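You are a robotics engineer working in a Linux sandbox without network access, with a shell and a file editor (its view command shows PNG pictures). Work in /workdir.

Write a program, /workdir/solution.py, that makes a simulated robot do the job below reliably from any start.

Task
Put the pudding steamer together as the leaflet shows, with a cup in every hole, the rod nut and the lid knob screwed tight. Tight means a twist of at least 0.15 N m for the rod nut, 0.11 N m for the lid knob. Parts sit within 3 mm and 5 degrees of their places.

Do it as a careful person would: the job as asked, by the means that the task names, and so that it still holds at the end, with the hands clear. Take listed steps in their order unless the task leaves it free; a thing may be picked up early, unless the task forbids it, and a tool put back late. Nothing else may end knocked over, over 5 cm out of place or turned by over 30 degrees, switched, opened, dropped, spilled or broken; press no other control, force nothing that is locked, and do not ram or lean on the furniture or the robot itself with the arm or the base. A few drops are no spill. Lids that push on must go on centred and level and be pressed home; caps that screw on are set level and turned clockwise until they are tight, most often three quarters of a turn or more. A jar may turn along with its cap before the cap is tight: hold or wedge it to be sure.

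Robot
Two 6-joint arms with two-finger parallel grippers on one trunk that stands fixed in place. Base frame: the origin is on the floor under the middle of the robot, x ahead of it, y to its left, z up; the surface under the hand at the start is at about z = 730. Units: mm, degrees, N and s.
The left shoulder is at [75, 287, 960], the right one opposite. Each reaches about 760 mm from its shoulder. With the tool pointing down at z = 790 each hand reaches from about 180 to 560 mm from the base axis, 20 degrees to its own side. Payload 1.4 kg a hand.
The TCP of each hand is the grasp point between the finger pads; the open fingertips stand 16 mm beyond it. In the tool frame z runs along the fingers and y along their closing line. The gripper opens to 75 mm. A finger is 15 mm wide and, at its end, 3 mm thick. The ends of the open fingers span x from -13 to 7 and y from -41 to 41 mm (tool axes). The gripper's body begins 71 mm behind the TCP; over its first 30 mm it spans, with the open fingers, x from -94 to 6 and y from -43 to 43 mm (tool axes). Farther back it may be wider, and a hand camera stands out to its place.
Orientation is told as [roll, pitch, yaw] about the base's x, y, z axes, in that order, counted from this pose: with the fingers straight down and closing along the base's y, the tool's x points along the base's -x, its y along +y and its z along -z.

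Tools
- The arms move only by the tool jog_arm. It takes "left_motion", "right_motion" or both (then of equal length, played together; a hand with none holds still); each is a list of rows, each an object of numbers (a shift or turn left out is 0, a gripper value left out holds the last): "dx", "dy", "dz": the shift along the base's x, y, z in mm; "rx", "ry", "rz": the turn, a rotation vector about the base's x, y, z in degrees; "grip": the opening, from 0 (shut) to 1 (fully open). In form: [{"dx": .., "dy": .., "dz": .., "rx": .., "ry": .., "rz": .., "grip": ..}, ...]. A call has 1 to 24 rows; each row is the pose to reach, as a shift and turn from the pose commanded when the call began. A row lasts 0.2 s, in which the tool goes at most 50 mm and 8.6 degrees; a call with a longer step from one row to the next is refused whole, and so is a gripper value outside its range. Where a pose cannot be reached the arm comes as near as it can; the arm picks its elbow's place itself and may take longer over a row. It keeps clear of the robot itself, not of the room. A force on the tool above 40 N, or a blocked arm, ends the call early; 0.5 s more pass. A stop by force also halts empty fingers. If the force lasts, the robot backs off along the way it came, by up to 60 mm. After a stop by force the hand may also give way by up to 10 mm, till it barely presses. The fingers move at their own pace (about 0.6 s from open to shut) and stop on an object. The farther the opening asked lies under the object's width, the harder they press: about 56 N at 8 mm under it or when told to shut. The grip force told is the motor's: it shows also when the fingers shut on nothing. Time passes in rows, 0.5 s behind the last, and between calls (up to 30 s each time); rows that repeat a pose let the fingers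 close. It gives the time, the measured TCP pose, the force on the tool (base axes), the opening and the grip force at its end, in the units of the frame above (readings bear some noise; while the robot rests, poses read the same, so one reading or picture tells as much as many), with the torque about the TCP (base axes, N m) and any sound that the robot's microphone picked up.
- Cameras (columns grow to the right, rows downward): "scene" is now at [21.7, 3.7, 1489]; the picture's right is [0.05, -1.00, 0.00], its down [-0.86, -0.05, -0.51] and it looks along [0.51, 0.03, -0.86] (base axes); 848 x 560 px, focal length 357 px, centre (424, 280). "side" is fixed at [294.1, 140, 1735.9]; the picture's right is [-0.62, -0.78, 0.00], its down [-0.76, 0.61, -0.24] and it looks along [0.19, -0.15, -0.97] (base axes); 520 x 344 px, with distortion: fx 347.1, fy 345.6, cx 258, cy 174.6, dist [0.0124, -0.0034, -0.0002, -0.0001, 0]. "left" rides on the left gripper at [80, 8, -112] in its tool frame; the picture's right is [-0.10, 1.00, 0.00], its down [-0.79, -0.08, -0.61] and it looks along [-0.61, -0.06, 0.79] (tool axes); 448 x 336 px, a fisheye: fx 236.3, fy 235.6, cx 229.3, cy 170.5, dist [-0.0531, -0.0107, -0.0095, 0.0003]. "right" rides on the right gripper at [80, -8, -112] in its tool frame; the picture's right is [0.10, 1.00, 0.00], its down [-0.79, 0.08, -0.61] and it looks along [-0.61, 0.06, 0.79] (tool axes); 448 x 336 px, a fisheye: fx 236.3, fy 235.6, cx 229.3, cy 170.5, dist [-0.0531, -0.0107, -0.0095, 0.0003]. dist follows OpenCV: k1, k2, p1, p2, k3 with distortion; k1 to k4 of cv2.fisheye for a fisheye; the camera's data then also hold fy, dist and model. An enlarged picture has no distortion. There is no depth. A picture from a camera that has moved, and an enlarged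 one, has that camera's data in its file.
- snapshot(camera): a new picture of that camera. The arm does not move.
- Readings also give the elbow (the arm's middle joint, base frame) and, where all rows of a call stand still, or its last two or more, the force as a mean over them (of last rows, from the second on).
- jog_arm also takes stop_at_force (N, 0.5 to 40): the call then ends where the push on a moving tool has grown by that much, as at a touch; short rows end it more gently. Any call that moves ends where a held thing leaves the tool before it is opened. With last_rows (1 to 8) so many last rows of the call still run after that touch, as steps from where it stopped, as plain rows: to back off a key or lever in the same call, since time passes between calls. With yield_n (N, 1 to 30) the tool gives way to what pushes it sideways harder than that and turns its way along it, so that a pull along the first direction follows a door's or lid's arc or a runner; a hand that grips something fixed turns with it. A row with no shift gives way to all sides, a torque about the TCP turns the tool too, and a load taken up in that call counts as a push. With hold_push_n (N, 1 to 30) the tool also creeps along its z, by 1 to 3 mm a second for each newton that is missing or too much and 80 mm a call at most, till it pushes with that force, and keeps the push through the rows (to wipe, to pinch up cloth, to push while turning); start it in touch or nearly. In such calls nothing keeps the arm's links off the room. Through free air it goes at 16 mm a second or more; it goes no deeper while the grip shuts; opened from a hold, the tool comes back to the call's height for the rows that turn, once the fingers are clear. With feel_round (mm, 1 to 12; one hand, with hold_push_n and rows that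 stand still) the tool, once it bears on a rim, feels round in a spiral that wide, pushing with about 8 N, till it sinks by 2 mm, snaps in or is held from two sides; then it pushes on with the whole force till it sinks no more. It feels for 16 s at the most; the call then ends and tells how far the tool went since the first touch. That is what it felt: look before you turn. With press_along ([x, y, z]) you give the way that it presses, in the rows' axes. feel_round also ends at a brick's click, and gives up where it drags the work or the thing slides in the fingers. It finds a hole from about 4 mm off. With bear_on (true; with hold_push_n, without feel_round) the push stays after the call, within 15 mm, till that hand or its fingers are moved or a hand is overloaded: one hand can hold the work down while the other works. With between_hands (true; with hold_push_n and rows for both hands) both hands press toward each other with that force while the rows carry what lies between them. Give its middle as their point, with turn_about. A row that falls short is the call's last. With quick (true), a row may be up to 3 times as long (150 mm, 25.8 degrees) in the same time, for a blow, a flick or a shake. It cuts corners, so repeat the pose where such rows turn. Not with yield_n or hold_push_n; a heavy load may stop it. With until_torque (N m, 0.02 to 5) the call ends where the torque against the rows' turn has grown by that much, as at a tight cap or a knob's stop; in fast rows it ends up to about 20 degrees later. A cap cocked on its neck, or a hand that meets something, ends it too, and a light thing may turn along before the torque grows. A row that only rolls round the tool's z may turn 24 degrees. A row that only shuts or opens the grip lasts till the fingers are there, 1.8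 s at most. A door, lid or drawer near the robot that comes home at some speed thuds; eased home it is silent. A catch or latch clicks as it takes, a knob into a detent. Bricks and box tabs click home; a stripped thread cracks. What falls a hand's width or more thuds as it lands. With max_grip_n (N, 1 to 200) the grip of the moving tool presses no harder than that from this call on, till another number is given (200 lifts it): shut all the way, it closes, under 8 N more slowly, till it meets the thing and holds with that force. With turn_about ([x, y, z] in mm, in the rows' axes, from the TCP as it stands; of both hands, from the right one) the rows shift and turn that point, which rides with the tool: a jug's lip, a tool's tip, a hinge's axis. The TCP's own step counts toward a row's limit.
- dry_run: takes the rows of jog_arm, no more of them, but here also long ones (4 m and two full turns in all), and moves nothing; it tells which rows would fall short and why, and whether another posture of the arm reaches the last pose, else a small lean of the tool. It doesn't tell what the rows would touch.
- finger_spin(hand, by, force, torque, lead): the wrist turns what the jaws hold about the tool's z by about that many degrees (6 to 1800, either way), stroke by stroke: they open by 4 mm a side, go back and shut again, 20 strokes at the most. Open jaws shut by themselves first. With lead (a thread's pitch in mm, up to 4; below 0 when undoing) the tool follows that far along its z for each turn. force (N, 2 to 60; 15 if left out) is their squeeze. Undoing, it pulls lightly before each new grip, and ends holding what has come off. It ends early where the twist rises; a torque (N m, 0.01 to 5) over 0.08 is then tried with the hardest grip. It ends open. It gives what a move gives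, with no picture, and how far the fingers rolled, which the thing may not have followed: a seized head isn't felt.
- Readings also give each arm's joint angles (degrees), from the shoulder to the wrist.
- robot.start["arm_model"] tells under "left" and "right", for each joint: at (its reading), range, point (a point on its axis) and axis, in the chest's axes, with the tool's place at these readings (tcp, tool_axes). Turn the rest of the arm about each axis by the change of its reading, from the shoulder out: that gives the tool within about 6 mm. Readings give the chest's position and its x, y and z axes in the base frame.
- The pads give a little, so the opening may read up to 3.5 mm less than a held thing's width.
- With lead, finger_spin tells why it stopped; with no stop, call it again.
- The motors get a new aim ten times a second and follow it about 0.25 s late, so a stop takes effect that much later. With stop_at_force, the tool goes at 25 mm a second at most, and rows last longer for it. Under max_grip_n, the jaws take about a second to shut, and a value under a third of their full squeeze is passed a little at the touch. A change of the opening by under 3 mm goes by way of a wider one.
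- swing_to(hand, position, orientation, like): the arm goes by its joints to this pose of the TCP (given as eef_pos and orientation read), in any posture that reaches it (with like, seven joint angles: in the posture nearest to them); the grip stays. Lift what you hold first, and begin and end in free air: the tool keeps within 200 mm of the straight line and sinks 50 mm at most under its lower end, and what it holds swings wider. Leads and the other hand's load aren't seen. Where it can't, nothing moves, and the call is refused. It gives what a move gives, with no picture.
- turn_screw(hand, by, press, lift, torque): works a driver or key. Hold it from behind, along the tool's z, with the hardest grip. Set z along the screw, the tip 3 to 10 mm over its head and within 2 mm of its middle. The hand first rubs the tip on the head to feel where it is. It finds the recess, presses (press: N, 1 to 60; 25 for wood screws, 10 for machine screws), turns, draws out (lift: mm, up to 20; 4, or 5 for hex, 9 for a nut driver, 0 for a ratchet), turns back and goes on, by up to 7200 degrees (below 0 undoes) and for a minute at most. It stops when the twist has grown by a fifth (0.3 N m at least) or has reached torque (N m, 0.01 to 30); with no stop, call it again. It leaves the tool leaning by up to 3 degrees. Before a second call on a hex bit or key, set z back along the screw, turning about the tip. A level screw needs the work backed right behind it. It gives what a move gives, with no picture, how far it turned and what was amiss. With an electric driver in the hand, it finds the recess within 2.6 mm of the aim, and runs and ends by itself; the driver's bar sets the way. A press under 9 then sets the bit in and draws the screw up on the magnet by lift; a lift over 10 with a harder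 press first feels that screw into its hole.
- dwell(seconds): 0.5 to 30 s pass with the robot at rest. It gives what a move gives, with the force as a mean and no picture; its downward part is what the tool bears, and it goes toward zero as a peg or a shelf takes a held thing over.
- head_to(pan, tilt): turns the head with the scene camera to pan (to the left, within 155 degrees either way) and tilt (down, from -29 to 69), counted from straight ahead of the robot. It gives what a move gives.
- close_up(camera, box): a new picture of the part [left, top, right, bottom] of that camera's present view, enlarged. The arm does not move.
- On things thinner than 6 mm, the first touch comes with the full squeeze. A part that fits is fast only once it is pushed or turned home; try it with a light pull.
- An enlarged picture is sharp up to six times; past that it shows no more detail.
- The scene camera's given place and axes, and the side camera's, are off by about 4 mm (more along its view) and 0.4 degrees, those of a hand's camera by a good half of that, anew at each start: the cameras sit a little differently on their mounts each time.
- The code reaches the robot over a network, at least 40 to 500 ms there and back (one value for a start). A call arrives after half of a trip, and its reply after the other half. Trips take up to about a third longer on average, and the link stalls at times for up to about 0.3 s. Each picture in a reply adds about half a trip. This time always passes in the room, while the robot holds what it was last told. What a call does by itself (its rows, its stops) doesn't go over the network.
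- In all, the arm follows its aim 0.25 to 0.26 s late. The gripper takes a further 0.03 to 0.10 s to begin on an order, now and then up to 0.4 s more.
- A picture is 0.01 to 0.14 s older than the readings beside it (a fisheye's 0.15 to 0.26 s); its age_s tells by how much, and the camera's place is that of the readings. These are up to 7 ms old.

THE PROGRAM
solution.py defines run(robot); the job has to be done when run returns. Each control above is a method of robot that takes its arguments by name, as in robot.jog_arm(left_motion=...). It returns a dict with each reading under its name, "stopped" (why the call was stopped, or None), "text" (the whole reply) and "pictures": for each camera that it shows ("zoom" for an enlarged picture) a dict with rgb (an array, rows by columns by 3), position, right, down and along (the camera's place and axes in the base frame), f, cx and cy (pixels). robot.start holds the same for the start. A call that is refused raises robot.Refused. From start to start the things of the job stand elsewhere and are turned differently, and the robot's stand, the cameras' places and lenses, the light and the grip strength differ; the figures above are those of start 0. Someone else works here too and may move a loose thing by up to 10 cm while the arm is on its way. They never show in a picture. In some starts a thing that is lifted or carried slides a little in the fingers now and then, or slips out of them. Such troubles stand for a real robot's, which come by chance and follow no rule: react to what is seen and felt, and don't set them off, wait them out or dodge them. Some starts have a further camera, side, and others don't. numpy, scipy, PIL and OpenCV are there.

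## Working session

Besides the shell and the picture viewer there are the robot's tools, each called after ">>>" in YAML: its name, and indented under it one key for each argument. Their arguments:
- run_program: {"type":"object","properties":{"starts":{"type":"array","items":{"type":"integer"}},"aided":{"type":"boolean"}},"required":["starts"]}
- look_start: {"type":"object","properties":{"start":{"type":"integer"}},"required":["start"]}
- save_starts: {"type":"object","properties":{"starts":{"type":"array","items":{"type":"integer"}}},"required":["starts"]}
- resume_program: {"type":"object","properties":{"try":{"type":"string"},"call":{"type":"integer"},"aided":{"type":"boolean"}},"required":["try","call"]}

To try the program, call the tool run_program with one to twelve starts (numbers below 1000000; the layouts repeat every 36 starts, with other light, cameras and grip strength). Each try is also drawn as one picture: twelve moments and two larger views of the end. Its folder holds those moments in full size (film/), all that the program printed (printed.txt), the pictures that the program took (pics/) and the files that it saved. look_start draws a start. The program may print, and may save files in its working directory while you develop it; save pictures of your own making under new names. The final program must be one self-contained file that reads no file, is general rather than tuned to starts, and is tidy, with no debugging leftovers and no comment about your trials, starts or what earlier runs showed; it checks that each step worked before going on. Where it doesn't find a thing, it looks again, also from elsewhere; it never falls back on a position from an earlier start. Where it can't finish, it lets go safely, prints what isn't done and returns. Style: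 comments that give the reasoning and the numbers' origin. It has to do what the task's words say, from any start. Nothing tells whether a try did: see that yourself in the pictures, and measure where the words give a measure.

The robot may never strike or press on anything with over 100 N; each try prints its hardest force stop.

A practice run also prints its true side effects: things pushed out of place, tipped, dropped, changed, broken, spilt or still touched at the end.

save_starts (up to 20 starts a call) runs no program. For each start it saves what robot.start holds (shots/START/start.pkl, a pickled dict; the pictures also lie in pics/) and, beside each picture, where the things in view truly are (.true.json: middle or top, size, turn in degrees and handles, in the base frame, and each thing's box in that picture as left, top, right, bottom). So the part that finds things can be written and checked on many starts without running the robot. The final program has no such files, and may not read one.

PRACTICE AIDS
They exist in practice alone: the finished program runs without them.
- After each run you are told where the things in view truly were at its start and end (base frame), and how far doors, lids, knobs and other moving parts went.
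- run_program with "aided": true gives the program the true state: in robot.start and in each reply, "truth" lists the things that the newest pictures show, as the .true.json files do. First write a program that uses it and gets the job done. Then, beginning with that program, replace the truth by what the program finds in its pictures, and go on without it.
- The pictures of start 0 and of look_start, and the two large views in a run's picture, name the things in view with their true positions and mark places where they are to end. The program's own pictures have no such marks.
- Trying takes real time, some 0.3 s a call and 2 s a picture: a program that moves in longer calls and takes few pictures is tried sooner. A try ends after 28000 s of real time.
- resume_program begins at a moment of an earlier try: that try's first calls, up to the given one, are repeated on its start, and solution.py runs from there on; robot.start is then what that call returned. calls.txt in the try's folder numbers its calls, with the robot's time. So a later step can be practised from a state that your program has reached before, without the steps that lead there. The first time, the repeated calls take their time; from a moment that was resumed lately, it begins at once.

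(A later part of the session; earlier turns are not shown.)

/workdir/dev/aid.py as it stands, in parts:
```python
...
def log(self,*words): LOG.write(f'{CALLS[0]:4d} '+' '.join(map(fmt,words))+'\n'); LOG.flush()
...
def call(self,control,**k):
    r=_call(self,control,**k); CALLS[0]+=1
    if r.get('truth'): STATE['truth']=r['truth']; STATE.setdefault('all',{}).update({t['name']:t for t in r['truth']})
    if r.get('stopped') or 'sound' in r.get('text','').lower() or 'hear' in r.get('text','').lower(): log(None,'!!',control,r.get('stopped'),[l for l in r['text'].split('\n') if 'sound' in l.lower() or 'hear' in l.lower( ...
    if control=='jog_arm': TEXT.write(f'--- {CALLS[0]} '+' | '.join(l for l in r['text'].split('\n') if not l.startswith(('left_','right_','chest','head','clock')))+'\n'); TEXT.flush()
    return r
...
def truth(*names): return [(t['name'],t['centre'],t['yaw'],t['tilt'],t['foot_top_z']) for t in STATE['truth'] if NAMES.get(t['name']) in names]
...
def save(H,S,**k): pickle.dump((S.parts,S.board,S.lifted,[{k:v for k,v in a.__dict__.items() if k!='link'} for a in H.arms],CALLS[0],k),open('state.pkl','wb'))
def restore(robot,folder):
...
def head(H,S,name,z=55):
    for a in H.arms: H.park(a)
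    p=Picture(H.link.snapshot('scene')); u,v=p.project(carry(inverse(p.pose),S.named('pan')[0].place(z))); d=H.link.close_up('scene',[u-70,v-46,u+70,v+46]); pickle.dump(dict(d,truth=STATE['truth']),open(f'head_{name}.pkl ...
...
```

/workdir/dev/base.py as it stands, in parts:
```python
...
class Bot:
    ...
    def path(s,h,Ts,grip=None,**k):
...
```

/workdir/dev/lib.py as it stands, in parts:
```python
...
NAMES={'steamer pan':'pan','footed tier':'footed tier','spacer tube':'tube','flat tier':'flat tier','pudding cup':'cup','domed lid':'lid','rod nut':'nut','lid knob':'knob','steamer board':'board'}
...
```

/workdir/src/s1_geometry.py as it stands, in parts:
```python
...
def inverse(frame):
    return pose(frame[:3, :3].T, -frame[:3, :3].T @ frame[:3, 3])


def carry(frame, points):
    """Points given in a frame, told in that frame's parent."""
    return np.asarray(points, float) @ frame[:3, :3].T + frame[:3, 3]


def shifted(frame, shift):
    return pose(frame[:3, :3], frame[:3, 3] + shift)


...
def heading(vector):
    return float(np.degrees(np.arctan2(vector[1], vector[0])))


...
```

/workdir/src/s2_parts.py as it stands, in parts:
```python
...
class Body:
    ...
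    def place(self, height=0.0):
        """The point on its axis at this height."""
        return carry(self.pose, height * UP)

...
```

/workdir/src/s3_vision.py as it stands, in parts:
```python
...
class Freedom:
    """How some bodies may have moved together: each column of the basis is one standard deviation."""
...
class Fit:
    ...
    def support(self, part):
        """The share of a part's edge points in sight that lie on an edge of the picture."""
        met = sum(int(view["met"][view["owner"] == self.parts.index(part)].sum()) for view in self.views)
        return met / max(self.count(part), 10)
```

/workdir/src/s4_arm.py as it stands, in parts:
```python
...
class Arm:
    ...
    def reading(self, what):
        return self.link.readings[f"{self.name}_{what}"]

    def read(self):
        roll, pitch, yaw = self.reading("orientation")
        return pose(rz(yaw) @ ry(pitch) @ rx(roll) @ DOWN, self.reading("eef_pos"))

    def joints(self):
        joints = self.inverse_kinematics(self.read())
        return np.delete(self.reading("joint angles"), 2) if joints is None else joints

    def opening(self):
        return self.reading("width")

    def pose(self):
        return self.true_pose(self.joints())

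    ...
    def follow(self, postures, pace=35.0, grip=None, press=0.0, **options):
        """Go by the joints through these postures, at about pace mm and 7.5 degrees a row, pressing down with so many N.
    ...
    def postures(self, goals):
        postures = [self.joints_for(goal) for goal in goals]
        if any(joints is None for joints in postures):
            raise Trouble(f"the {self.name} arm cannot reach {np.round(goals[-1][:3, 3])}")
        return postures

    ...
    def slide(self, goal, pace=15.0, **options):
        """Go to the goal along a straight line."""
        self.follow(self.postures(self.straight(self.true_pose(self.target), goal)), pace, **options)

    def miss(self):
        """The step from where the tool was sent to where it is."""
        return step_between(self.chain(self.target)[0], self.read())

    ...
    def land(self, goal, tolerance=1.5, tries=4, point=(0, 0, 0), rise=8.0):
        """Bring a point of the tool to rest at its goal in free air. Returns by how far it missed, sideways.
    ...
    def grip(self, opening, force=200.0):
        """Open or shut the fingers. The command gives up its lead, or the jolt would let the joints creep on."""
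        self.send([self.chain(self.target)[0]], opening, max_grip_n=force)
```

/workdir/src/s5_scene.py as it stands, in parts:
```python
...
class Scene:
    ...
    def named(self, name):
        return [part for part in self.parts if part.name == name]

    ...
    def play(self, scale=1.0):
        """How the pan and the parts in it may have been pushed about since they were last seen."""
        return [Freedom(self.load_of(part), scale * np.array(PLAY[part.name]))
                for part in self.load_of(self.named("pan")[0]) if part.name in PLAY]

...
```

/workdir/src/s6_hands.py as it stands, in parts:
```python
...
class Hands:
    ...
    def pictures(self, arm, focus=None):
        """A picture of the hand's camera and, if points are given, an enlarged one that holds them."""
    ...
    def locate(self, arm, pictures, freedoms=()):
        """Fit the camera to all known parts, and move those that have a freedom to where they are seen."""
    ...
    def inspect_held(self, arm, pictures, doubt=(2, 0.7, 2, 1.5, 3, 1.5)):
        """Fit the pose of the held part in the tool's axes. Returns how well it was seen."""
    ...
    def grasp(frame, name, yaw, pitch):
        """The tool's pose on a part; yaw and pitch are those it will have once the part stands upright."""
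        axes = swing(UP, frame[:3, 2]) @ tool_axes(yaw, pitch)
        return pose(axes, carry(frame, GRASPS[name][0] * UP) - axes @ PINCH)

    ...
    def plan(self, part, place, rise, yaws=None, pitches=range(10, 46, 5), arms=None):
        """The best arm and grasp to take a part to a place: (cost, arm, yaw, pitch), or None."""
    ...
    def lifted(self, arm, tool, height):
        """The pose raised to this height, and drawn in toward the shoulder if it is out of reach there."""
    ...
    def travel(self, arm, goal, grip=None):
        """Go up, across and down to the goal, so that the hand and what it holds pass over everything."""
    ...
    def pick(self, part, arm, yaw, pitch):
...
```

View /tmp/m.png

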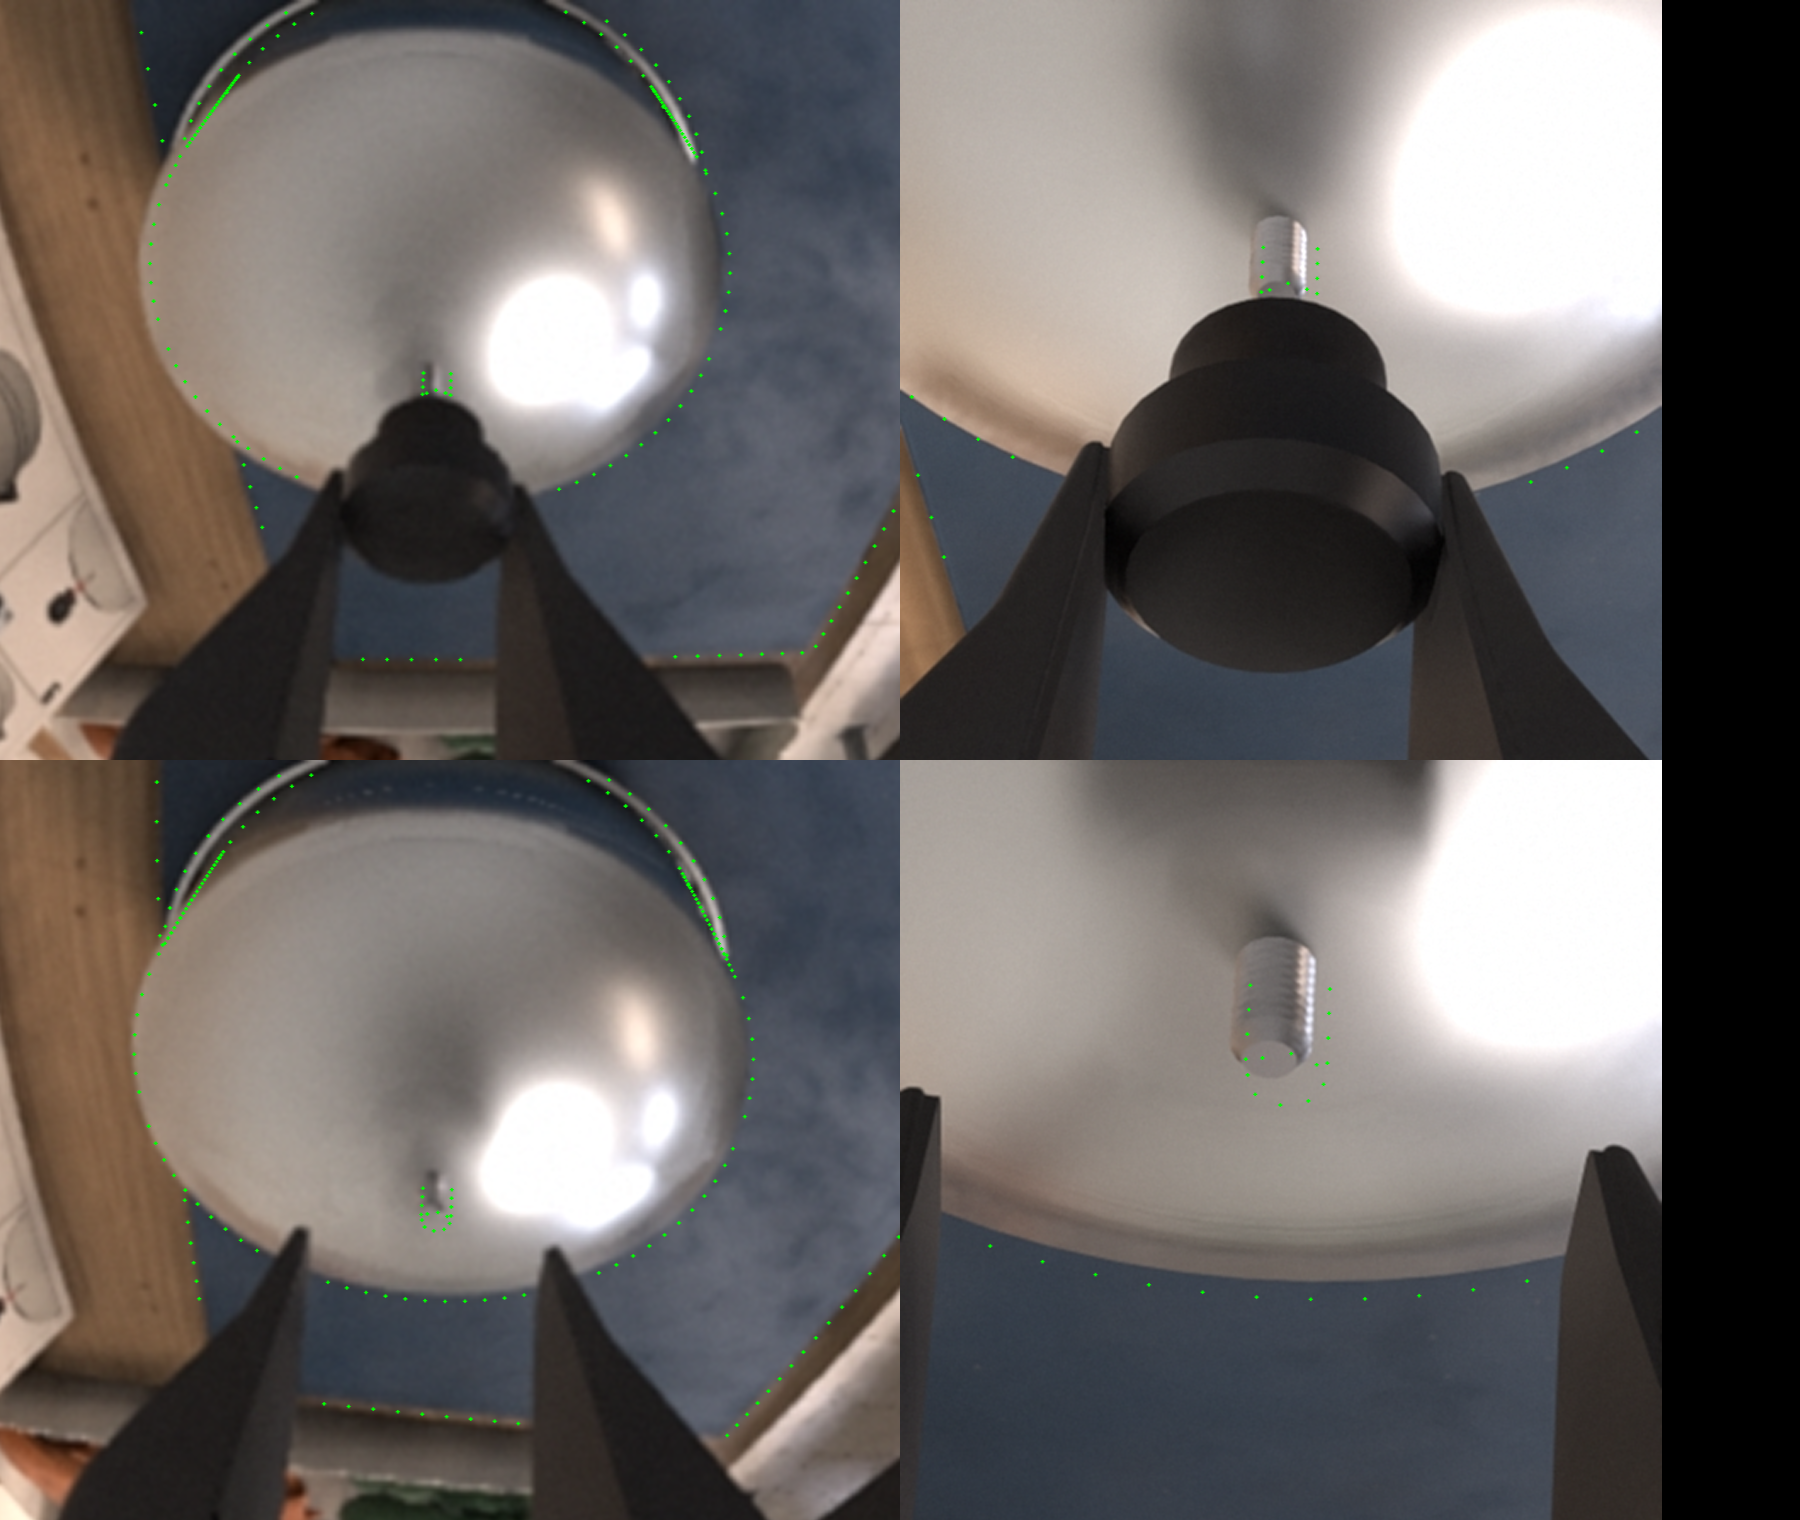

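```bash
cd /workdir && cat > solution.py <<'E'
import sys; sys.path.insert(0,'/workdir/dev')
from aid import *
def run(robot):
    L,S,H,k=restore(robot,'022_start10')
    pan,foot,tube,flat,nut,lid,knob=(S.named(n)[0] for n in ('pan','footed tier','tube','flat tier','nut','lid','knob'))
    lid.pose=pose(place=[487,-123,776]); pan.pose=pose(rz(87),[487,-123,742])
    arm=H.arms[1]; fn=lambda:lid.place(87); c,arm,yaw,pitch=H.plan(knob,fn(),40,pitches=(15,),arms=[arm]); log(H,'plan',c,arm.name,yaw,pitch)
    H.pick(knob,arm,yaw,pitch); out=heading(lid.place()-arm.shoulder); ty=heading(inverse(arm.held.pose)[:3,1])-90; A=50; yaw=out+A-ty
    goal=lambda h,a=0,d=(0,0): pose(rz(yaw+a),lid.place(98)+[*d,h])@inverse(arm.held.pose)
    focus=lambda h: np.r_[carry(pose(place=lid.place(98+h)),knob.shape.edges[::3,PLACE]),carry(pose(place=lid.place(80)),knob.shape.edges[::3,PLACE])]
    def T(n): t=[x for x in STATE['truth'] if NAMES.get(x['name'])==n][0]; return np.r_[t['centre'][:2],t['foot_top_z'][0]]
    def state(t): log(H,t,'at',(arm.pose()@arm.held.pose)[:3,3]-lid.place(98),'true',T('knob')-T('lid')-[0,0,98],'lid',T('lid'),'F',np.array(arm.reading('force')),arm.opening())
    H.travel(arm,goal(30))
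    for a in (-100,-50,0):
        arm.slide(goal(22,a)); arm.land(goal(20,a),2,2); pics=H.pictures(arm,focus(20)); H.inspect_held(arm,pics); H.locate(arm,pics,S.play(.01)); state(f'hover{a}')
    arm.land(goal(4),.7,8,arm.held.place()); state('above'); save(H,S,yaw=yaw); log(H,'saved')
    bias=(T('lid')-T('knob'))[:2]
    def up(d): arm.slide(goal(5,0,bias),6.); arm.land(goal(3,0,bias+d),.5,6,arm.held.place()); state(f'above {d}')
    up(np.zeros(2))
    for h,p in ((-2,0),(-5,0),(-5,3),(-5,6)): arm.slide(goal(h,0,bias),4.,press=p); state(f'h{h} p{p}')
    for d in ((3,0),(0,-3)):
        up(np.array(d)); arm.slide(goal(-1,0,bias+d),4.,press=1); state('touch')
        r=L.call('jog_arm',right_motion=[{}]*3,hold_push_n=4,feel_round=5,press_along=[0,0,-1]); arm.aim,arm.target,arm.way=arm.read(),arm.joints(),np.zeros(6); log(H,r['stopped'],r['clock']); state('felt')
    for d,p in (((3,0),3),((0,-3),3),((3,1.2),3),((1.2,-3),5)):
        d=np.array(d,float); e=np.where(abs(d)>2,-d,d); up(d); arm.slide(goal(-3,0,bias+d),4.,press=p); state('touch')
        for s in np.linspace(0,1,5)[1:]:
            arm.follow(arm.postures([goal(-3,0,bias+d+(e-d)*(s-x)) for x in (.17,.08,0)]),press=p); state(f's{s}')
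    up(np.zeros(2))
E
```

```text
(no output)
```

>>> resume_program:
  try: "022_start10"
  call: 799
  aided: true

```text
start 10: the program ran to its end; ended at 1383 s after 99 calls; force stops 0; side effects: dome knob is still touched; picture: runs/025_start10/film.png
truly, at the start (base frame, mm): steamer pan middle [490.0, -120.0, 765.0], turned -90.0 degrees; footed tier middle [323.0, -110.0, 788.0], turned -90.0 degrees; spacer tube middle [322.0, -235.0, 762.0], turned 59.0 degrees; flat tier middle [490.0, -342.0, 750.0], turned -90.0 degrees; pudding cup middle [282.0, 163.0, 758.0], turned 90.0 degrees; pudding cup middle [282.0, 82.0, 758.0], turned 90.0 degrees; pudding cup middle [282.0, 1.0, 758.0], turned 90.0 degrees; pudding cup middle [344.0, 159.0, 758.0], turned -85.0 degrees; pudding cup middle [373.0, 90.0, 758.0], turned -179.0 degrees; pudding cup middle [363.0, 1.0, 758.0], turned 90.0 degrees; domed lid middle [501.0, 83.0, 791.0], turned -97.0 degrees; rod nut middle [217.0, -326.0, 742.0], turned 79.0 degrees; lid knob middle [225.0, -219.0, 744.0], turned -11.0 degrees; steamer board middle [415.0, -120.0, 741.0], turned -90.0 degrees; green t-shirt middle [386.0, 340.0, 760.0], its own corners (two of the hem, then the upper outer ends) [[407.0, 385.0, 736.0], [373.0, 333.0, 761.0], [475.0, 429.0, 736.0], [303.0, 370.0, 735.0]], the middle of its top edge [483.0, 260.0, 737.0], 20% lying open; folded maroon t-shirt middle [435.0, -573.0, 761.0], turned -89.0 degrees
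truly, at the end (base frame, mm): steamer pan middle [487.0, -129.0, 765.0], turned -92.0 degrees; footed tier middle [487.0, -132.0, 791.0], turned 84.0 degrees; domed lid middle [485.0, -132.0, 838.0], turned -113.0 degrees; lid knob middle [487.0, -124.0, 894.0], turned -7.0 degrees; steamer board middle [415.0, -120.0, 741.0], turned -90.0 degrees; leaflet middle [762.0, -65.0, 863.0], turned -92.0 degrees; green t-shirt middle [386.0, 340.0, 760.0], its own corners (two of the hem, then the upper outer ends) [[407.0, 385.0, 736.0], [373.0, 333.0, 761.0], [475.0, 429.0, 736.0], [303.0, 370.0, 735.0]], the middle of its top edge [483.0, 260.0, 737.0], 20% lying open; wash tray middle [512.0, 340.0, 755.0], turned -90.0 degrees
```

```bash
cd /workdir/runs/025_start10 && cut -c1-200 log.txt | tail -n +8; grep -i -B0 'felt\|feel\|sank\|spiral' texts.txt | cut -c1-600
```

```text
 818 004_held right knob:144:0.78
 818 005_locate right cam [0.4 -0.9 -1.5 -0.2 -0.2 -0.1] boar:43:1.00 pan:48:0.85 lid:146:0.71
 818 hover-100 at [0.2 -0.9 19.7] true [-1.0 0.0 21.0] lid [487.0 -123.0 776.0] F [0.5 0.2 -0.8] 30.70
 822 006_held right knob:144:0.78
 822 007_locate right cam [0.1 0.1 -1.1 0.1 -0.1 -0.1] boar:43:0.98 pan:44:0.89 lid:143:0.76
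 822 hover-50 at [-0.2 0.6 18.6] true [-1.0 0.0 20.0] lid [487.0 -123.0 776.0] F [0.7 -0.1 -0.9] 30.70
 826 008_held right knob:144:0.74
 826 009_locate right cam [-0.3 0.7 -0.9 0.2 0.2 0.1] boar:50:1.00 pan:15:1.00 lid:144:0.78
 826 hover0 at [-1.7 2.4 18.3] true [-2.0 1.0 19.0] lid [487.0 -123.0 776.0] F [1.0 1.3 -0.5] 30.70
 828 above at [0.5 0.3 5.1] true [0.0 -1.0 6.0] lid [487.0 -123.0 776.0] F [3.5 0.2 -0.2] 30.70
 828 saved
 830 above [0. 0.] at [0.1 1.4 2.6] true [0.0 0.0 4.0] lid [487.0 -123.0 776.0] F [0.5 0.6 0.1] 30.40
 831 h-2 p0 at [-0.1 1.0 -1.7] true [-1.0 0.0 0.0] lid [487.0 -123.0 776.0] F [1.5 0.3 -0.3] 30.40
 832 h-5 p0 at [-0.2 1.3 -4.6] true [0.0 0.0 -3.0] lid [487.0 -123.0 776.0] F [0.3 0.6 -0.2] 30.40
 833 h-5 p3 at [-1.1 1.0 -7.5] true [0.0 -1.0 -6.0] lid [486.0 -123.0 776.0] F [0.4 0.4 1.0] 30.40
 834 h-5 p6 at [-0.9 0.8 -8.3] true [0.0 0.0 -6.0] lid [486.0 -123.0 776.0] F [-1.4 -1.1 2.3] 30.40
 841 above [3 0] at [4.3 1.4 4.5] true [0.0 1.0 -4.0] lid [490.0 -124.0 786.0] F [-3.1 0.5 -1.2] 30.40
 842 touch at [3.4 0.8 3.7] true [0.0 0.0 -5.0] lid [490.0 -124.0 786.0] F [-2.6 -0.6 0.1] 30.40
 843 None 1282.70
 843 felt at [5.8 -3.2 3.3] true [0.0 1.0 -5.0] lid [492.0 -128.0 786.0] F [0.4 1.4 5.4] 30.40
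 850 above [ 0 -3] at [1.4 -3.0 3.8] true [-1.0 2.0 -3.0] lid [489.0 -128.0 784.0] F [2.4 1.2 3.7] 30.40
 851 touch at [2.3 -1.5 2.3] true [-1.0 3.0 -2.0] lid [490.0 -128.0 782.0] F [1.0 1.7 4.1] 30.40
 852 None 1312.30
 852 felt at [2.4 -6.3 2.4] true [0.0 2.0 -4.0] lid [489.0 -131.0 785.0] F [-2.9 1.4 1.8] 30.40
 859 above [3. 0.] at [1.4 -1.1 1.4] true [0.0 3.0 -1.0] lid [489.0 -129.0 780.0] F [-2.9 1.1 1.0] 30.40
 860 touch at [1.4 0.5 0.3] true [-1.0 4.0 1.0] lid [489.0 -128.0 777.0] F [-1.6 0.1 4.4] 30.40
 861 s0.25 at [1.2 1.0 0.4] true [-1.0 4.0 1.0] lid [489.0 -128.0 777.0] F [0.0 0.0 2.9] 30.40
 862 s0.5 at [1.0 2.2 -0.3] true [-1.0 5.0 1.0] lid [489.0 -128.0 776.0] F [-1.1 0.6 4.4] 30.40
 863 s0.75 at [1.0 3.5 -0.5] true [0.0 5.0 3.0] lid [488.0 -127.0 774.0] F [0.4 1.3 6.1] 30.40
 864 s1.0 at [0.6 4.2 -0.7] true [0.0 6.0 3.0] lid [488.0 -127.0 773.0] F [1.7 1.4 4.9] 30.40
 869 above [ 0. -3.] at [-0.4 -2.1 2.9] true [0.0 7.0 2.0] lid [486.0 -133.0 777.0] F [0.9 1.4 0.0] 30.40
 870 touch at [0.8 -2.5 0.8] true [1.0 7.0 3.0] lid [486.0 -133.0 776.0] F [2.9 0.8 4.6] 30.40
 871 s0.25 at [0.6 -2.0 0.8] true [1.0 7.0 3.0] lid [486.0 -133.0 776.0] F [1.5 0.5 2.3] 30.40
 872 s0.5 at [0.1 0.0 0.7] true [1.0 7.0 2.0] lid [486.0 -133.0 776.0] F [1.1 0.0 2.4] 30.40
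 873 s0.75 at [0.2 -0.2 0.5] true [1.0 7.0 2.0] lid [486.0 -133.0 776.0] F [-0.8 1.3 3.2] 30.40
 874 s1.0 at [0.0 0.3 0.6] true [1.0 7.0 3.0] lid [486.0 -133.0 775.0] F [1.3 0.3 4.3] 30.40
 880 above [3.  1.2] at [2.7 2.4 1.7] true [1.0 7.0 2.0] lid [488.0 -130.0 776.0] F [1.7 0.3 -0.7] 30.40
 881 touch at [2.0 1.7 0.4] true [1.0 7.0 3.0] lid [488.0 -130.0 775.0] F [0.0 0.5 0.9] 30.40
 882 s0.25 at [1.9 2.6 0.4] true [1.0 7.0 3.0] lid [488.0 -130.0 775.0] F [-1.5 0.6 1.5] 30.40
 883 s0.5 at [1.3 2.8 0.3] true [0.0 7.0 2.0] lid [488.0 -129.0 775.0] F [0.0 1.7 2.0] 30.40
 884 s0.75 at [0.1 3.7 -0.5] true [1.0 7.0 3.0] lid [487.0 -129.0 774.0] F [-3.4 -0.5 2.2] 30.40
 885 s1.0 at [0.0 3.8 -0.3] true [0.0 7.0 4.0] lid [487.0 -129.0 773.0] F [0.4 0.6 2.7] 30.40
 889 above [ 1.2 -3. ] at [1.2 -1.5 3.4] true [2.0 7.0 2.0] lid [486.0 -133.0 778.0] F [-1.0 -0.6 -1.7] 30.40
 890 touch at [0.7 -1.6 0.5] true [1.0 7.0 2.0] lid [486.0 -133.0 776.0] F [-0.9 -0.2 3.2] 30.40
 891 s0.25 at [0.3 -0.5 0.4] true [1.0 7.0 3.0] lid [486.0 -133.0 775.0] F [0.0 -0.4 3.8] 30.40
 892 s0.5 at [0.1 0.7 0.4] true [2.0 7.0 3.0] lid [486.0 -133.0 775.0] F [-0.8 0.1 2.1] 30.40
 893 s0.75 at [0.7 2.5 0.1] true [1.0 7.0 3.0] lid [487.0 -131.0 775.0] F [-1.7 -1.0 2.5] 30.40
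 894 s1.0 at [0.9 3.3 -0.4] true [1.0 7.0 3.0] lid [487.0 -130.0 774.0] F [-1.7 0.7 2.3] 30.40
 898 above [0. 0.] at [-0.1 0.7 4.4] true [2.0 8.0 4.0] lid [485.0 -132.0 777.0] F [1.4 0.6 -1.8] 30.40
```

```bash
cd /workdir && cat > solution.py <<'E'
import sys; sys.path.insert(0,'/workdir/dev')
from aid import *
def run(robot):
    L,S,H,k=restore(robot,'025_start10'); yaw=k['yaw']; arm=H.arms[1]
    pan,foot,tube,flat,nut,lid,knob=(S.named(n)[0] for n in ('pan','footed tier','tube','flat tier','nut','lid','knob'))
    goal=lambda h,a=0,d=(0,0): pose(rz(yaw+a),lid.place(98)+[*d,h])@inverse(arm.held.pose)
    def T(n): t=[x for x in STATE['truth'] if NAMES.get(x['name'])==n][0]; return np.r_[t['centre'][:2],t['foot_top_z'][0]]
    def state(t): log(H,t,'at',(arm.pose()@arm.held.pose)[:3,3]-lid.place(98),'true',T('knob')-T('lid')-[0,0,98],'lid',T('lid'),'pan',T('pan'),'F',np.array(arm.reading('force')),arm.opening())
    bias=np.array([.5,1.])
    def up(d): arm.land(goal(3,0,bias+d),.5,6,arm.held.place()); state(f'above {d}')
    for d in ((2.2,2.2),):
        up(np.array(d)); arm.slide(goal(-2,0,bias+d),4.,press=1); state('touch'); t=L.readings['clock']
        r=L.call('jog_arm',right_motion=[{}]*3,hold_push_n=4,feel_round=5,press_along=[0,0,-1]); arm.aim,arm.target,arm.way=arm.read(),arm.joints(),np.zeros(6); log(H,r['stopped'],r['clock']-t,r['text'][-500:]); state('felt')
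E
```

```text
(no output)
```

>>> resume_program:
  try: "025_start10"
  call: 828
  aided: true

```text
start 10: the program ran to its end; ended at 1274 s after 8 calls; force stops 0; side effects: dome knob is still touched; picture: runs/026_start10/film.png
truly, at the start (base frame, mm): steamer pan middle [490.0, -120.0, 765.0], turned -90.0 degrees; footed tier middle [323.0, -110.0, 788.0], turned -90.0 degrees; spacer tube middle [322.0, -235.0, 762.0], turned 59.0 degrees; flat tier middle [490.0, -342.0, 750.0], turned -90.0 degrees; pudding cup middle [282.0, 163.0, 758.0], turned 90.0 degrees; pudding cup middle [282.0, 82.0, 758.0], turned 90.0 degrees; pudding cup middle [282.0, 1.0, 758.0], turned 90.0 degrees; pudding cup middle [344.0, 159.0, 758.0], turned -85.0 degrees; pudding cup middle [373.0, 90.0, 758.0], turned -179.0 degrees; pudding cup middle [363.0, 1.0, 758.0], turned 90.0 degrees; domed lid middle [501.0, 83.0, 791.0], turned -97.0 degrees; rod nut middle [217.0, -326.0, 742.0], turned 79.0 degrees; lid knob middle [225.0, -219.0, 744.0], turned -11.0 degrees; steamer board middle [415.0, -120.0, 741.0], turned -90.0 degrees; green t-shirt middle [386.0, 340.0, 760.0], its own corners (two of the hem, then the upper outer ends) [[407.0, 385.0, 736.0], [373.0, 333.0, 761.0], [475.0, 429.0, 736.0], [303.0, 370.0, 735.0]], the middle of its top edge [483.0, 260.0, 737.0], 20% lying open; folded maroon t-shirt middle [435.0, -573.0, 761.0], turned -89.0 degrees
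truly, at the end (base frame, mm): steamer pan middle [488.0, -123.0, 765.0], turned -93.0 degrees; domed lid middle [488.0, -123.0, 825.0], turned -114.0 degrees; lid knob middle [489.0, -122.0, 888.0], turned -8.0 degrees; steamer board middle [415.0, -120.0, 741.0], turned -90.0 degrees; leaflet middle [762.0, -65.0, 863.0], turned -92.0 degrees; green t-shirt middle [386.0, 340.0, 760.0], its own corners (two of the hem, then the upper outer ends) [[407.0, 385.0, 736.0], [373.0, 333.0, 761.0], [475.0, 429.0, 736.0], [303.0, 370.0, 735.0]], the middle of its top edge [483.0, 260.0, 737.0], 20% lying open; wash tray middle [512.0, 340.0, 755.0], turned -90.0 degrees
```

```bash
cd /workdir/runs/026_start10 && cut -c1-400 log.txt; tail -n 2 texts.txt | cut -c1-600; tail -3 calls.txt | cut -c1-400
```

```text
 834 above [2.2 2.2] at [3.3 4.1 3.7] true [3.0 3.0 5.0] lid [487.0 -123.0 776.0] pan [487.0 -123.0 742.0] F [0.1 0.0 0.5] 30.40
 835 touch at [2.3 2.8 -1.4] true [2.0 1.0 0.0] lid [487.0 -123.0 776.0] pan [487.0 -123.0 742.0] F [0.1 0.5 0.3] 30.40
 836 None 17.30 right_force: [-2.0, -2.0, 3.9]
right_mean force: [-0.16, -0.13, 4.54]
right_torque: [0.01, -0.05, 0.02]
right_width: 30.4
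right_gripper_force: 20.8
right_joint angles: [21.5, 36.5, 0.0, 73.8, 55.1, 75.6, -48.0]
right_elbow: [225.0, -235.0, 1172.1]
right joints allow a turn about the tool's z of: [170.0, -70.0]
the right tool went since the first touch: [-1.3, -0.1, 0.2]
chest position: [-0.0, 0.1, 959.9]
chest axes: [[1.0, 0.0, 0.0], [0.0, 1.0, 0.0], [0.0, 0.0, 1.0]]
head pan, tilt: [-0.1, 55.1]
 836 felt at [1.9 5.1 -2.6] true [1.0 1.0 -2.0] lid [488.0 -123.0 776.0] pan [488.0 -123.0 742.0] F [-2.0 -2.0 3.9] 30.40
--- 835 right joints allow a turn about the tool's z of: [170.0, -70.0]
--- 836 right joints allow a turn about the tool's z of: [170.0, -70.0] | the right tool went since the first touch: [-1.3, -0.1, 0.2]
834 1255.6 s jog_arm
835 1256.9 s jog_arm
836 1274.2 s jog_arm
```

```bash
cd /workdir && cat > solution.py <<'E'
import sys; sys.path.insert(0,'/workdir/dev')
from aid import *
def run(robot):
    L,S,H,k=restore(robot,'025_start10'); yaw=k['yaw']; arm=H.arms[1]
    pan,foot,tube,flat,nut,lid,knob=(S.named(n)[0] for n in ('pan','footed tier','tube','flat tier','nut','lid','knob'))
    out=heading(lid.place()-arm.shoulder)
    goal=lambda h,a=0,d=(0,0): pose(rz(yaw+a),lid.place(98)+[*d,h])@inverse(arm.held.pose)
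    def T(n): t=[x for x in STATE['truth'] if NAMES.get(x['name'])==n][0]; return np.r_[t['centre'][:2],t['foot_top_z'][0]]
    def state(t): log(H,t,'at',(arm.pose()@arm.held.pose)[:3,3]-lid.place(98),'true',T('knob')-T('lid')-[0,0,98],'lid',T('lid'),'pan',T('pan'),'F',np.array(arm.reading('force')),arm.opening()); return (T('knob')-T('lid'))[2]-98
    bias=np.array([.5,1.])
    d=np.array([3.5,-3.]); arm.land(goal(3,0,bias+d),.5,3,arm.held.place()); state('above'); arm.slide(goal(-2,0,bias+d),4.,press=2); state('touch')
    for e in ((3.5,0),(3.5,3.5),(2,3.5),(2,0),(2,-3.5),(.5,-3.5),(.5,0),(.5,3.5),(-1,3.5),(-1,0),(-1,-3.5)):
        arm.follow(arm.postures([goal(-3,0,bias+p) for p in np.linspace(d,e,5)[1:]]),press=2); d=np.array(e)
        if state(f'sweep {e}')<-2.5: break
    arm.slide(goal(-6,0,bias),3.,press=3)
    if state('in')>-3.5: return
    arm.follow(arm.postures([goal(-6,-a,bias) for a in np.linspace(0,120,15)]),press=3); state('turned')
    knob.pose=pose(place=lid.place(92)); knob.on=lid; arm.held=None; S.lifted.remove(knob)
    def state(t): log(H,t,'miss',arm.miss(),'F',np.array(arm.reading('force')),'Tz',arm.reading('torque')[2],arm.opening(),[(x[0][:5],x[2],x[4][0]) for x in truth('knob','lid','pan')])
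    goal=lambda a,h=0: shifted(H.grasp(knob.pose,'knob',out+a,15),h*UP)
    def seen(s):
        pics=H.pictures(arm,carry(knob.pose,knob.shape.edges[::3,PLACE])); f=H.locate(arm,pics,S.play()+[Freedom([knob],[0,0,1,0,0,0])])
        log(H,'seen',s,lid.place(),'gap',knob.place()[2]-lid.place(87)[2],T('lid'),T('knob')); return f.support(knob)
    for s in range(16):
        arm.grip(45); arm.follow(arm.postures([goal(a,3) for a in np.linspace(-70,70,15)]+[goal(70)]))
        if seen(s)<.3: return
        if (T('knob')-T('lid'))[2]<88.5: break
        arm.slide(goal(70),grip=0,max_grip_n=20); arm.grip(0,20)
        arm.follow(arm.postures([goal(a) for a in np.linspace(70,-70,15)]),press=3); state('turned'); knob.pose=shifted(knob.pose,-.3*UP)
    save(H,S); log(H,'saved')
    for P in (15,15,15,15,15,15):
        arm.slide(goal(70),grip=0,max_grip_n=200); arm.grip(0,200); arm.slide(goal(70),press=P); state('press'); n=0
        for a in np.arange(58,-71,-14):
            arm.follow(arm.postures([goal(a)]),press=P); state(f'a{a}'); n+=arm.reading('torque')[2]>.13
            if n>3: break
        arm.follow(arm.postures([goal(a)])); arm.grip(45); arm.follow(arm.postures([goal(b,3) for b in np.linspace(a,70,15)]+[goal(70)])); seen(0)
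        if n>3: break
    head(H,S,'knob')
E
```

```text
(no output)
```

>>> resume_program:
  try: "025_start10"
  call: 828
  aided: true

```text
start 10: the program ran to its end; ended at 1492 s after 124 calls; force stops 0; side effects: none; picture: runs/027_start10/film.png
truly, at the start (base frame, mm): steamer pan middle [490.0, -120.0, 765.0], turned -90.0 degrees; footed tier middle [323.0, -110.0, 788.0], turned -90.0 degrees; spacer tube middle [322.0, -235.0, 762.0], turned 59.0 degrees; flat tier middle [490.0, -342.0, 750.0], turned -90.0 degrees; pudding cup middle [282.0, 163.0, 758.0], turned 90.0 degrees; pudding cup middle [282.0, 82.0, 758.0], turned 90.0 degrees; pudding cup middle [282.0, 1.0, 758.0], turned 90.0 degrees; pudding cup middle [344.0, 159.0, 758.0], turned -85.0 degrees; pudding cup middle [373.0, 90.0, 758.0], turned -179.0 degrees; pudding cup middle [363.0, 1.0, 758.0], turned 90.0 degrees; domed lid middle [501.0, 83.0, 791.0], turned -97.0 degrees; rod nut middle [217.0, -326.0, 742.0], turned 79.0 degrees; lid knob middle [225.0, -219.0, 744.0], turned -11.0 degrees; steamer board middle [415.0, -120.0, 741.0], turned -90.0 degrees; green t-shirt middle [386.0, 340.0, 760.0], its own corners (two of the hem, then the upper outer ends) [[407.0, 385.0, 736.0], [373.0, 333.0, 761.0], [475.0, 429.0, 736.0], [303.0, 370.0, 735.0]], the middle of its top edge [483.0, 260.0, 737.0], 20% lying open; folded maroon t-shirt middle [435.0, -573.0, 761.0], turned -89.0 degrees
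truly, at the end (base frame, mm): steamer pan middle [487.0, -122.0, 765.0], turned -94.0 degrees; domed lid middle [486.0, -122.0, 825.0], turned -177.0 degrees; lid knob middle [486.0, -122.0, 878.0], turned -72.0 degrees; green t-shirt middle [386.0, 340.0, 760.0], its own corners (two of the hem, then the upper outer ends) [[407.0, 385.0, 736.0], [373.0, 333.0, 761.0], [475.0, 429.0, 736.0], [303.0, 370.0, 735.0]], the middle of its top edge [483.0, 260.0, 737.0], 20% lying open; folded maroon t-shirt middle [435.0, -573.0, 761.0], turned -89.0 degrees; folded grey t-shirt middle [443.0, -568.0, 740.0], turned -91.0 degrees; wash tray middle [512.0, 340.0, 755.0], turned -90.0 degrees; steamer board middle [415.0, -120.0, 741.0], turned -90.0 degrees
```

```bash
cd /workdir/runs/027_start10 && cut -c1-200 log.txt | grep -v _locate
```

```text
 830 above at [3.9 -1.8 2.3] true [4.0 -4.0 4.0] lid [487.0 -123.0 776.0] pan [487.0 -123.0 742.0] F [0.3 -0.1 -0.1] 30.40
 831 touch at [2.6 -2.9 -1.9] true [2.0 -5.0 0.0] lid [487.0 -123.0 776.0] pan [487.0 -123.0 742.0] F [0.6 1.2 2.5] 30.40
 832 sweep (3.5, 0) at [1.8 -0.8 -2.1] true [2.0 -5.0 0.0] lid [487.0 -123.0 776.0] pan [487.0 -123.0 742.0] F [-0.6 -0.4 0.0] 30.40
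 833 sweep (3.5, 3.5) at [2.1 2.8 -2.7] true [3.0 -1.0 0.0] lid [487.0 -123.0 776.0] pan [487.0 -123.0 742.0] F [-2.7 -0.8 0.9] 30.40
 834 sweep (2, 3.5) at [2.2 2.9 -2.3] true [3.0 -1.0 0.0] lid [487.0 -123.0 776.0] pan [487.0 -123.0 742.0] F [0.3 -0.6 2.9] 30.40
 835 sweep (2, 0) at [3.1 1.0 -2.0] true [3.0 -1.0 0.0] lid [487.0 -123.0 776.0] pan [487.0 -123.0 742.0] F [1.4 0.8 2.5] 30.40
 836 sweep (2, -3.5) at [3.5 0.0 -1.9] true [3.0 -1.0 0.0] lid [487.0 -123.0 776.0] pan [487.0 -123.0 742.0] F [0.2 1.1 2.2] 30.40
 837 sweep (0.5, -3.5) at [3.3 0.3 -2.0] true [3.0 -1.0 0.0] lid [487.0 -123.0 776.0] pan [487.0 -123.0 742.0] F [0.7 0.8 2.1] 30.40
 838 sweep (0.5, 0) at [2.2 2.4 -2.0] true [3.0 -1.0 0.0] lid [487.0 -123.0 776.0] pan [487.0 -123.0 742.0] F [-0.9 0.0 -0.1] 30.40
 839 sweep (0.5, 3.5) at [1.8 3.7 -2.0] true [2.0 0.0 0.0] lid [487.0 -123.0 776.0] pan [487.0 -123.0 742.0] F [-1.1 -0.8 1.7] 30.40
 840 sweep (-1, 3.5) at [1.6 4.0 -1.9] true [2.0 0.0 0.0] lid [487.0 -123.0 776.0] pan [487.0 -123.0 742.0] F [0.3 0.1 1.9] 30.40
 841 sweep (-1, 0) at [2.4 1.8 -1.9] true [2.0 0.0 0.0] lid [487.0 -123.0 776.0] pan [487.0 -123.0 742.0] F [0.7 0.5 1.8] 30.40
 842 sweep (-1, -3.5) at [1.5 0.1 -2.5] true [1.0 -1.0 -1.0] lid [487.0 -123.0 776.0] pan [487.0 -123.0 742.0] F [0.0 1.4 -0.1] 30.40
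 843 in at [-0.5 1.1 -8.0] true [0.0 0.0 -6.0] lid [487.0 -124.0 776.0] pan [487.0 -123.0 742.0] F [-1.2 -1.2 1.1] 30.40
 845 turned at [0.3 2.4 -7.3] true [0.0 0.0 -6.0] lid [487.0 -122.0 776.0] pan [488.0 -123.0 742.0] F [-0.5 1.0 2.3] 30.40
 850 seen 0 [487.0 -121.0 776.0] gap 4.18 [487.0 -122.0 776.0] [487.0 -122.0 868.0]
 854 turned miss [-0.3 1.0 -0.9 -0.3 0.4 0.3] F [-0.8 -1.2 1.2] Tz 0.04 30.70 [('steam', -93.0, 742.0), ('domed', -119.0, 776.0), ('lid k', 93.0, 867.0)]
 859 seen 1 [487.1 -120.7 776.0] gap 3.89 [487.0 -122.0 776.0] [487.0 -122.0 867.0]
 863 turned miss [0.7 0.6 -3.7 -0.5 0.2 0.2] F [-0.5 -1.8 1.0] Tz 0.05 31.00 [('steam', -93.0, 742.0), ('domed', -122.0, 776.0), ('lid k', -47.0, 867.0)]
 868 seen 2 [487.5 -120.3 776.0] gap 3.52 [487.0 -121.0 776.0] [487.0 -121.0 867.0]
 872 turned miss [0.2 -0.2 -1.5 -0.4 0.1 0.4] F [-0.7 -1.6 1.1] Tz 0.00 31.00 [('steam', -93.0, 742.0), ('domed', -124.0, 776.0), ('lid k', 173.0, 867.0)]
 877 seen 3 [487.1 -119.7 776.0] gap 2.99 [487.0 -121.0 776.0] [487.0 -121.0 867.0]
 881 turned miss [-0.0 -0.2 -0.6 -0.4 0.1 0.0] F [-1.7 -1.0 1.2] Tz 0.01 30.70 [('steam', -93.0, 742.0), ('domed', -127.0, 776.0), ('lid k', 33.0, 866.0)]
 886 seen 4 [487.2 -119.8 776.0] gap 2.78 [486.0 -121.0 776.0] [486.0 -121.0 866.0]
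 890 turned miss [0.2 0.3 -1.6 -0.6 0.4 0.4] F [-0.7 -1.1 2.0] Tz 0.05 31.00 [('steam', -93.0, 742.0), ('domed', -130.0, 776.0), ('lid k', -107.0, 866.0)]
 895 seen 5 [487.0 -119.8 776.0] gap 2.23 [486.0 -121.0 776.0] [486.0 -121.0 866.0]
 899 turned miss [-0.2 -0.4 -0.4 -0.4 0.2 0.1] F [-0.1 -1.0 1.6] Tz 0.00 31.00 [('steam', -93.0, 742.0), ('domed', -131.0, 776.0), ('lid k', 112.0, 866.0)]
 904 seen 6 [486.4 -120.1 776.0] gap 1.91 [486.0 -122.0 776.0] [486.0 -122.0 866.0]
 908 turned miss [0.6 -1.0 -0.6 -0.7 0.1 -0.0] F [-0.3 -0.1 1.9] Tz 0.02 31.00 [('steam', -93.0, 742.0), ('domed', -133.0, 776.0), ('lid k', -28.0, 865.0)]
 913 seen 7 [486.7 -120.3 776.0] gap 1.52 [486.0 -122.0 776.0] [486.0 -122.0 865.0]
 917 turned miss [0.9 -0.8 -0.3 -0.8 -0.1 0.3] F [0.0 -1.0 1.7] Tz 0.06 30.70 [('steam', -93.0, 742.0), ('domed', -135.0, 776.0), ('lid k', -168.0, 865.0)]
 922 seen 8 [486.8 -120.3 776.0] gap 1.32 [486.0 -122.0 776.0] [486.0 -122.0 865.0]
 926 turned miss [0.5 -1.1 -2.2 -0.5 0.2 -0.0] F [-1.0 -0.8 -0.6] Tz -0.01 30.70 [('steam', -93.0, 742.0), ('domed', -136.0, 776.0), ('lid k', 52.0, 865.0)]
 931 seen 9 [487.0 -121.2 776.0] gap 0.84 [486.0 -122.0 776.0] [486.0 -122.0 864.0]
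 931 saved
 934 press miss [0.2 0.8 0.8 0.3 0.0 0.4] F [-2.4 -0.3 13.9] Tz -0.05 30.40 [('steam', -93.0, 742.0), ('domed', -135.0, 776.0), ('lid k', 52.0, 864.0)]
 935 a58 miss [0.7 0.6 0.8 0.1 -0.1 0.6] F [-0.8 -0.4 14.3] Tz 0.02 30.40 [('steam', -93.0, 742.0), ('domed', -135.0, 776.0), ('lid k', 40.0, 864.0)]
 936 a44 miss [0.8 0.4 0.8 0.0 -0.5 0.3] F [1.0 1.5 14.1] Tz 0.07 30.40 [('steam', -93.0, 742.0), ('domed', -135.0, 776.0), ('lid k', 26.0, 864.0)]
 937 a30 miss [1.5 0.1 0.5 -0.1 -0.5 0.5] F [1.0 0.9 14.0] Tz 0.04 30.40 [('steam', -93.0, 742.0), ('domed', -135.0, 776.0), ('lid k', 12.0, 864.0)]
 938 a16 miss [1.7 -0.3 0.5 -0.2 -0.7 0.3] F [1.7 0.7 14.1] Tz 0.07 30.40 [('steam', -93.0, 742.0), ('domed', -135.0, 776.0), ('lid k', -2.0, 864.0)]
 939 a2 miss [1.6 -0.9 0.1 -0.3 -0.8 0.6] F [-1.9 -0.3 12.2] Tz 0.05 30.40 [('steam', -93.0, 742.0), ('domed', -135.0, 776.0), ('lid k', -16.0, 864.0)]
 940 a-12 miss [1.9 -0.7 0.3 -0.6 -0.8 1.4] F [1.7 0.1 15.9] Tz 0.23 30.40 [('steam', -93.0, 742.0), ('domed', -136.0, 776.0), ('lid k', -29.0, 864.0)]
 941 a-26 miss [1.9 -0.7 -0.0 -0.7 -0.7 2.2] F [-1.2 -0.5 13.7] Tz 0.20 30.40 [('steam', -93.0, 742.0), ('domed', -148.0, 776.0), ('lid k', -42.0, 864.0)]
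 942 a-40 miss [1.2 -0.9 -0.2 -1.0 -0.4 2.1] F [-1.3 -0.6 13.2] Tz 0.22 30.40 [('steam', -93.0, 742.0), ('domed', -162.0, 776.0), ('lid k', -56.0, 864.0)]
 943 a-54 miss [0.9 -2.0 0.1 -1.2 -0.5 2.2] F [-0.3 -2.1 13.5] Tz 0.25 30.40 [('steam', -94.0, 742.0), ('domed', -176.0, 776.0), ('lid k', -70.0, 864.0)]
 949 seen 0 [486.7 -121.3 776.0] gap 0.62 [486.0 -122.0 776.0] [486.0 -122.0 864.0]
```

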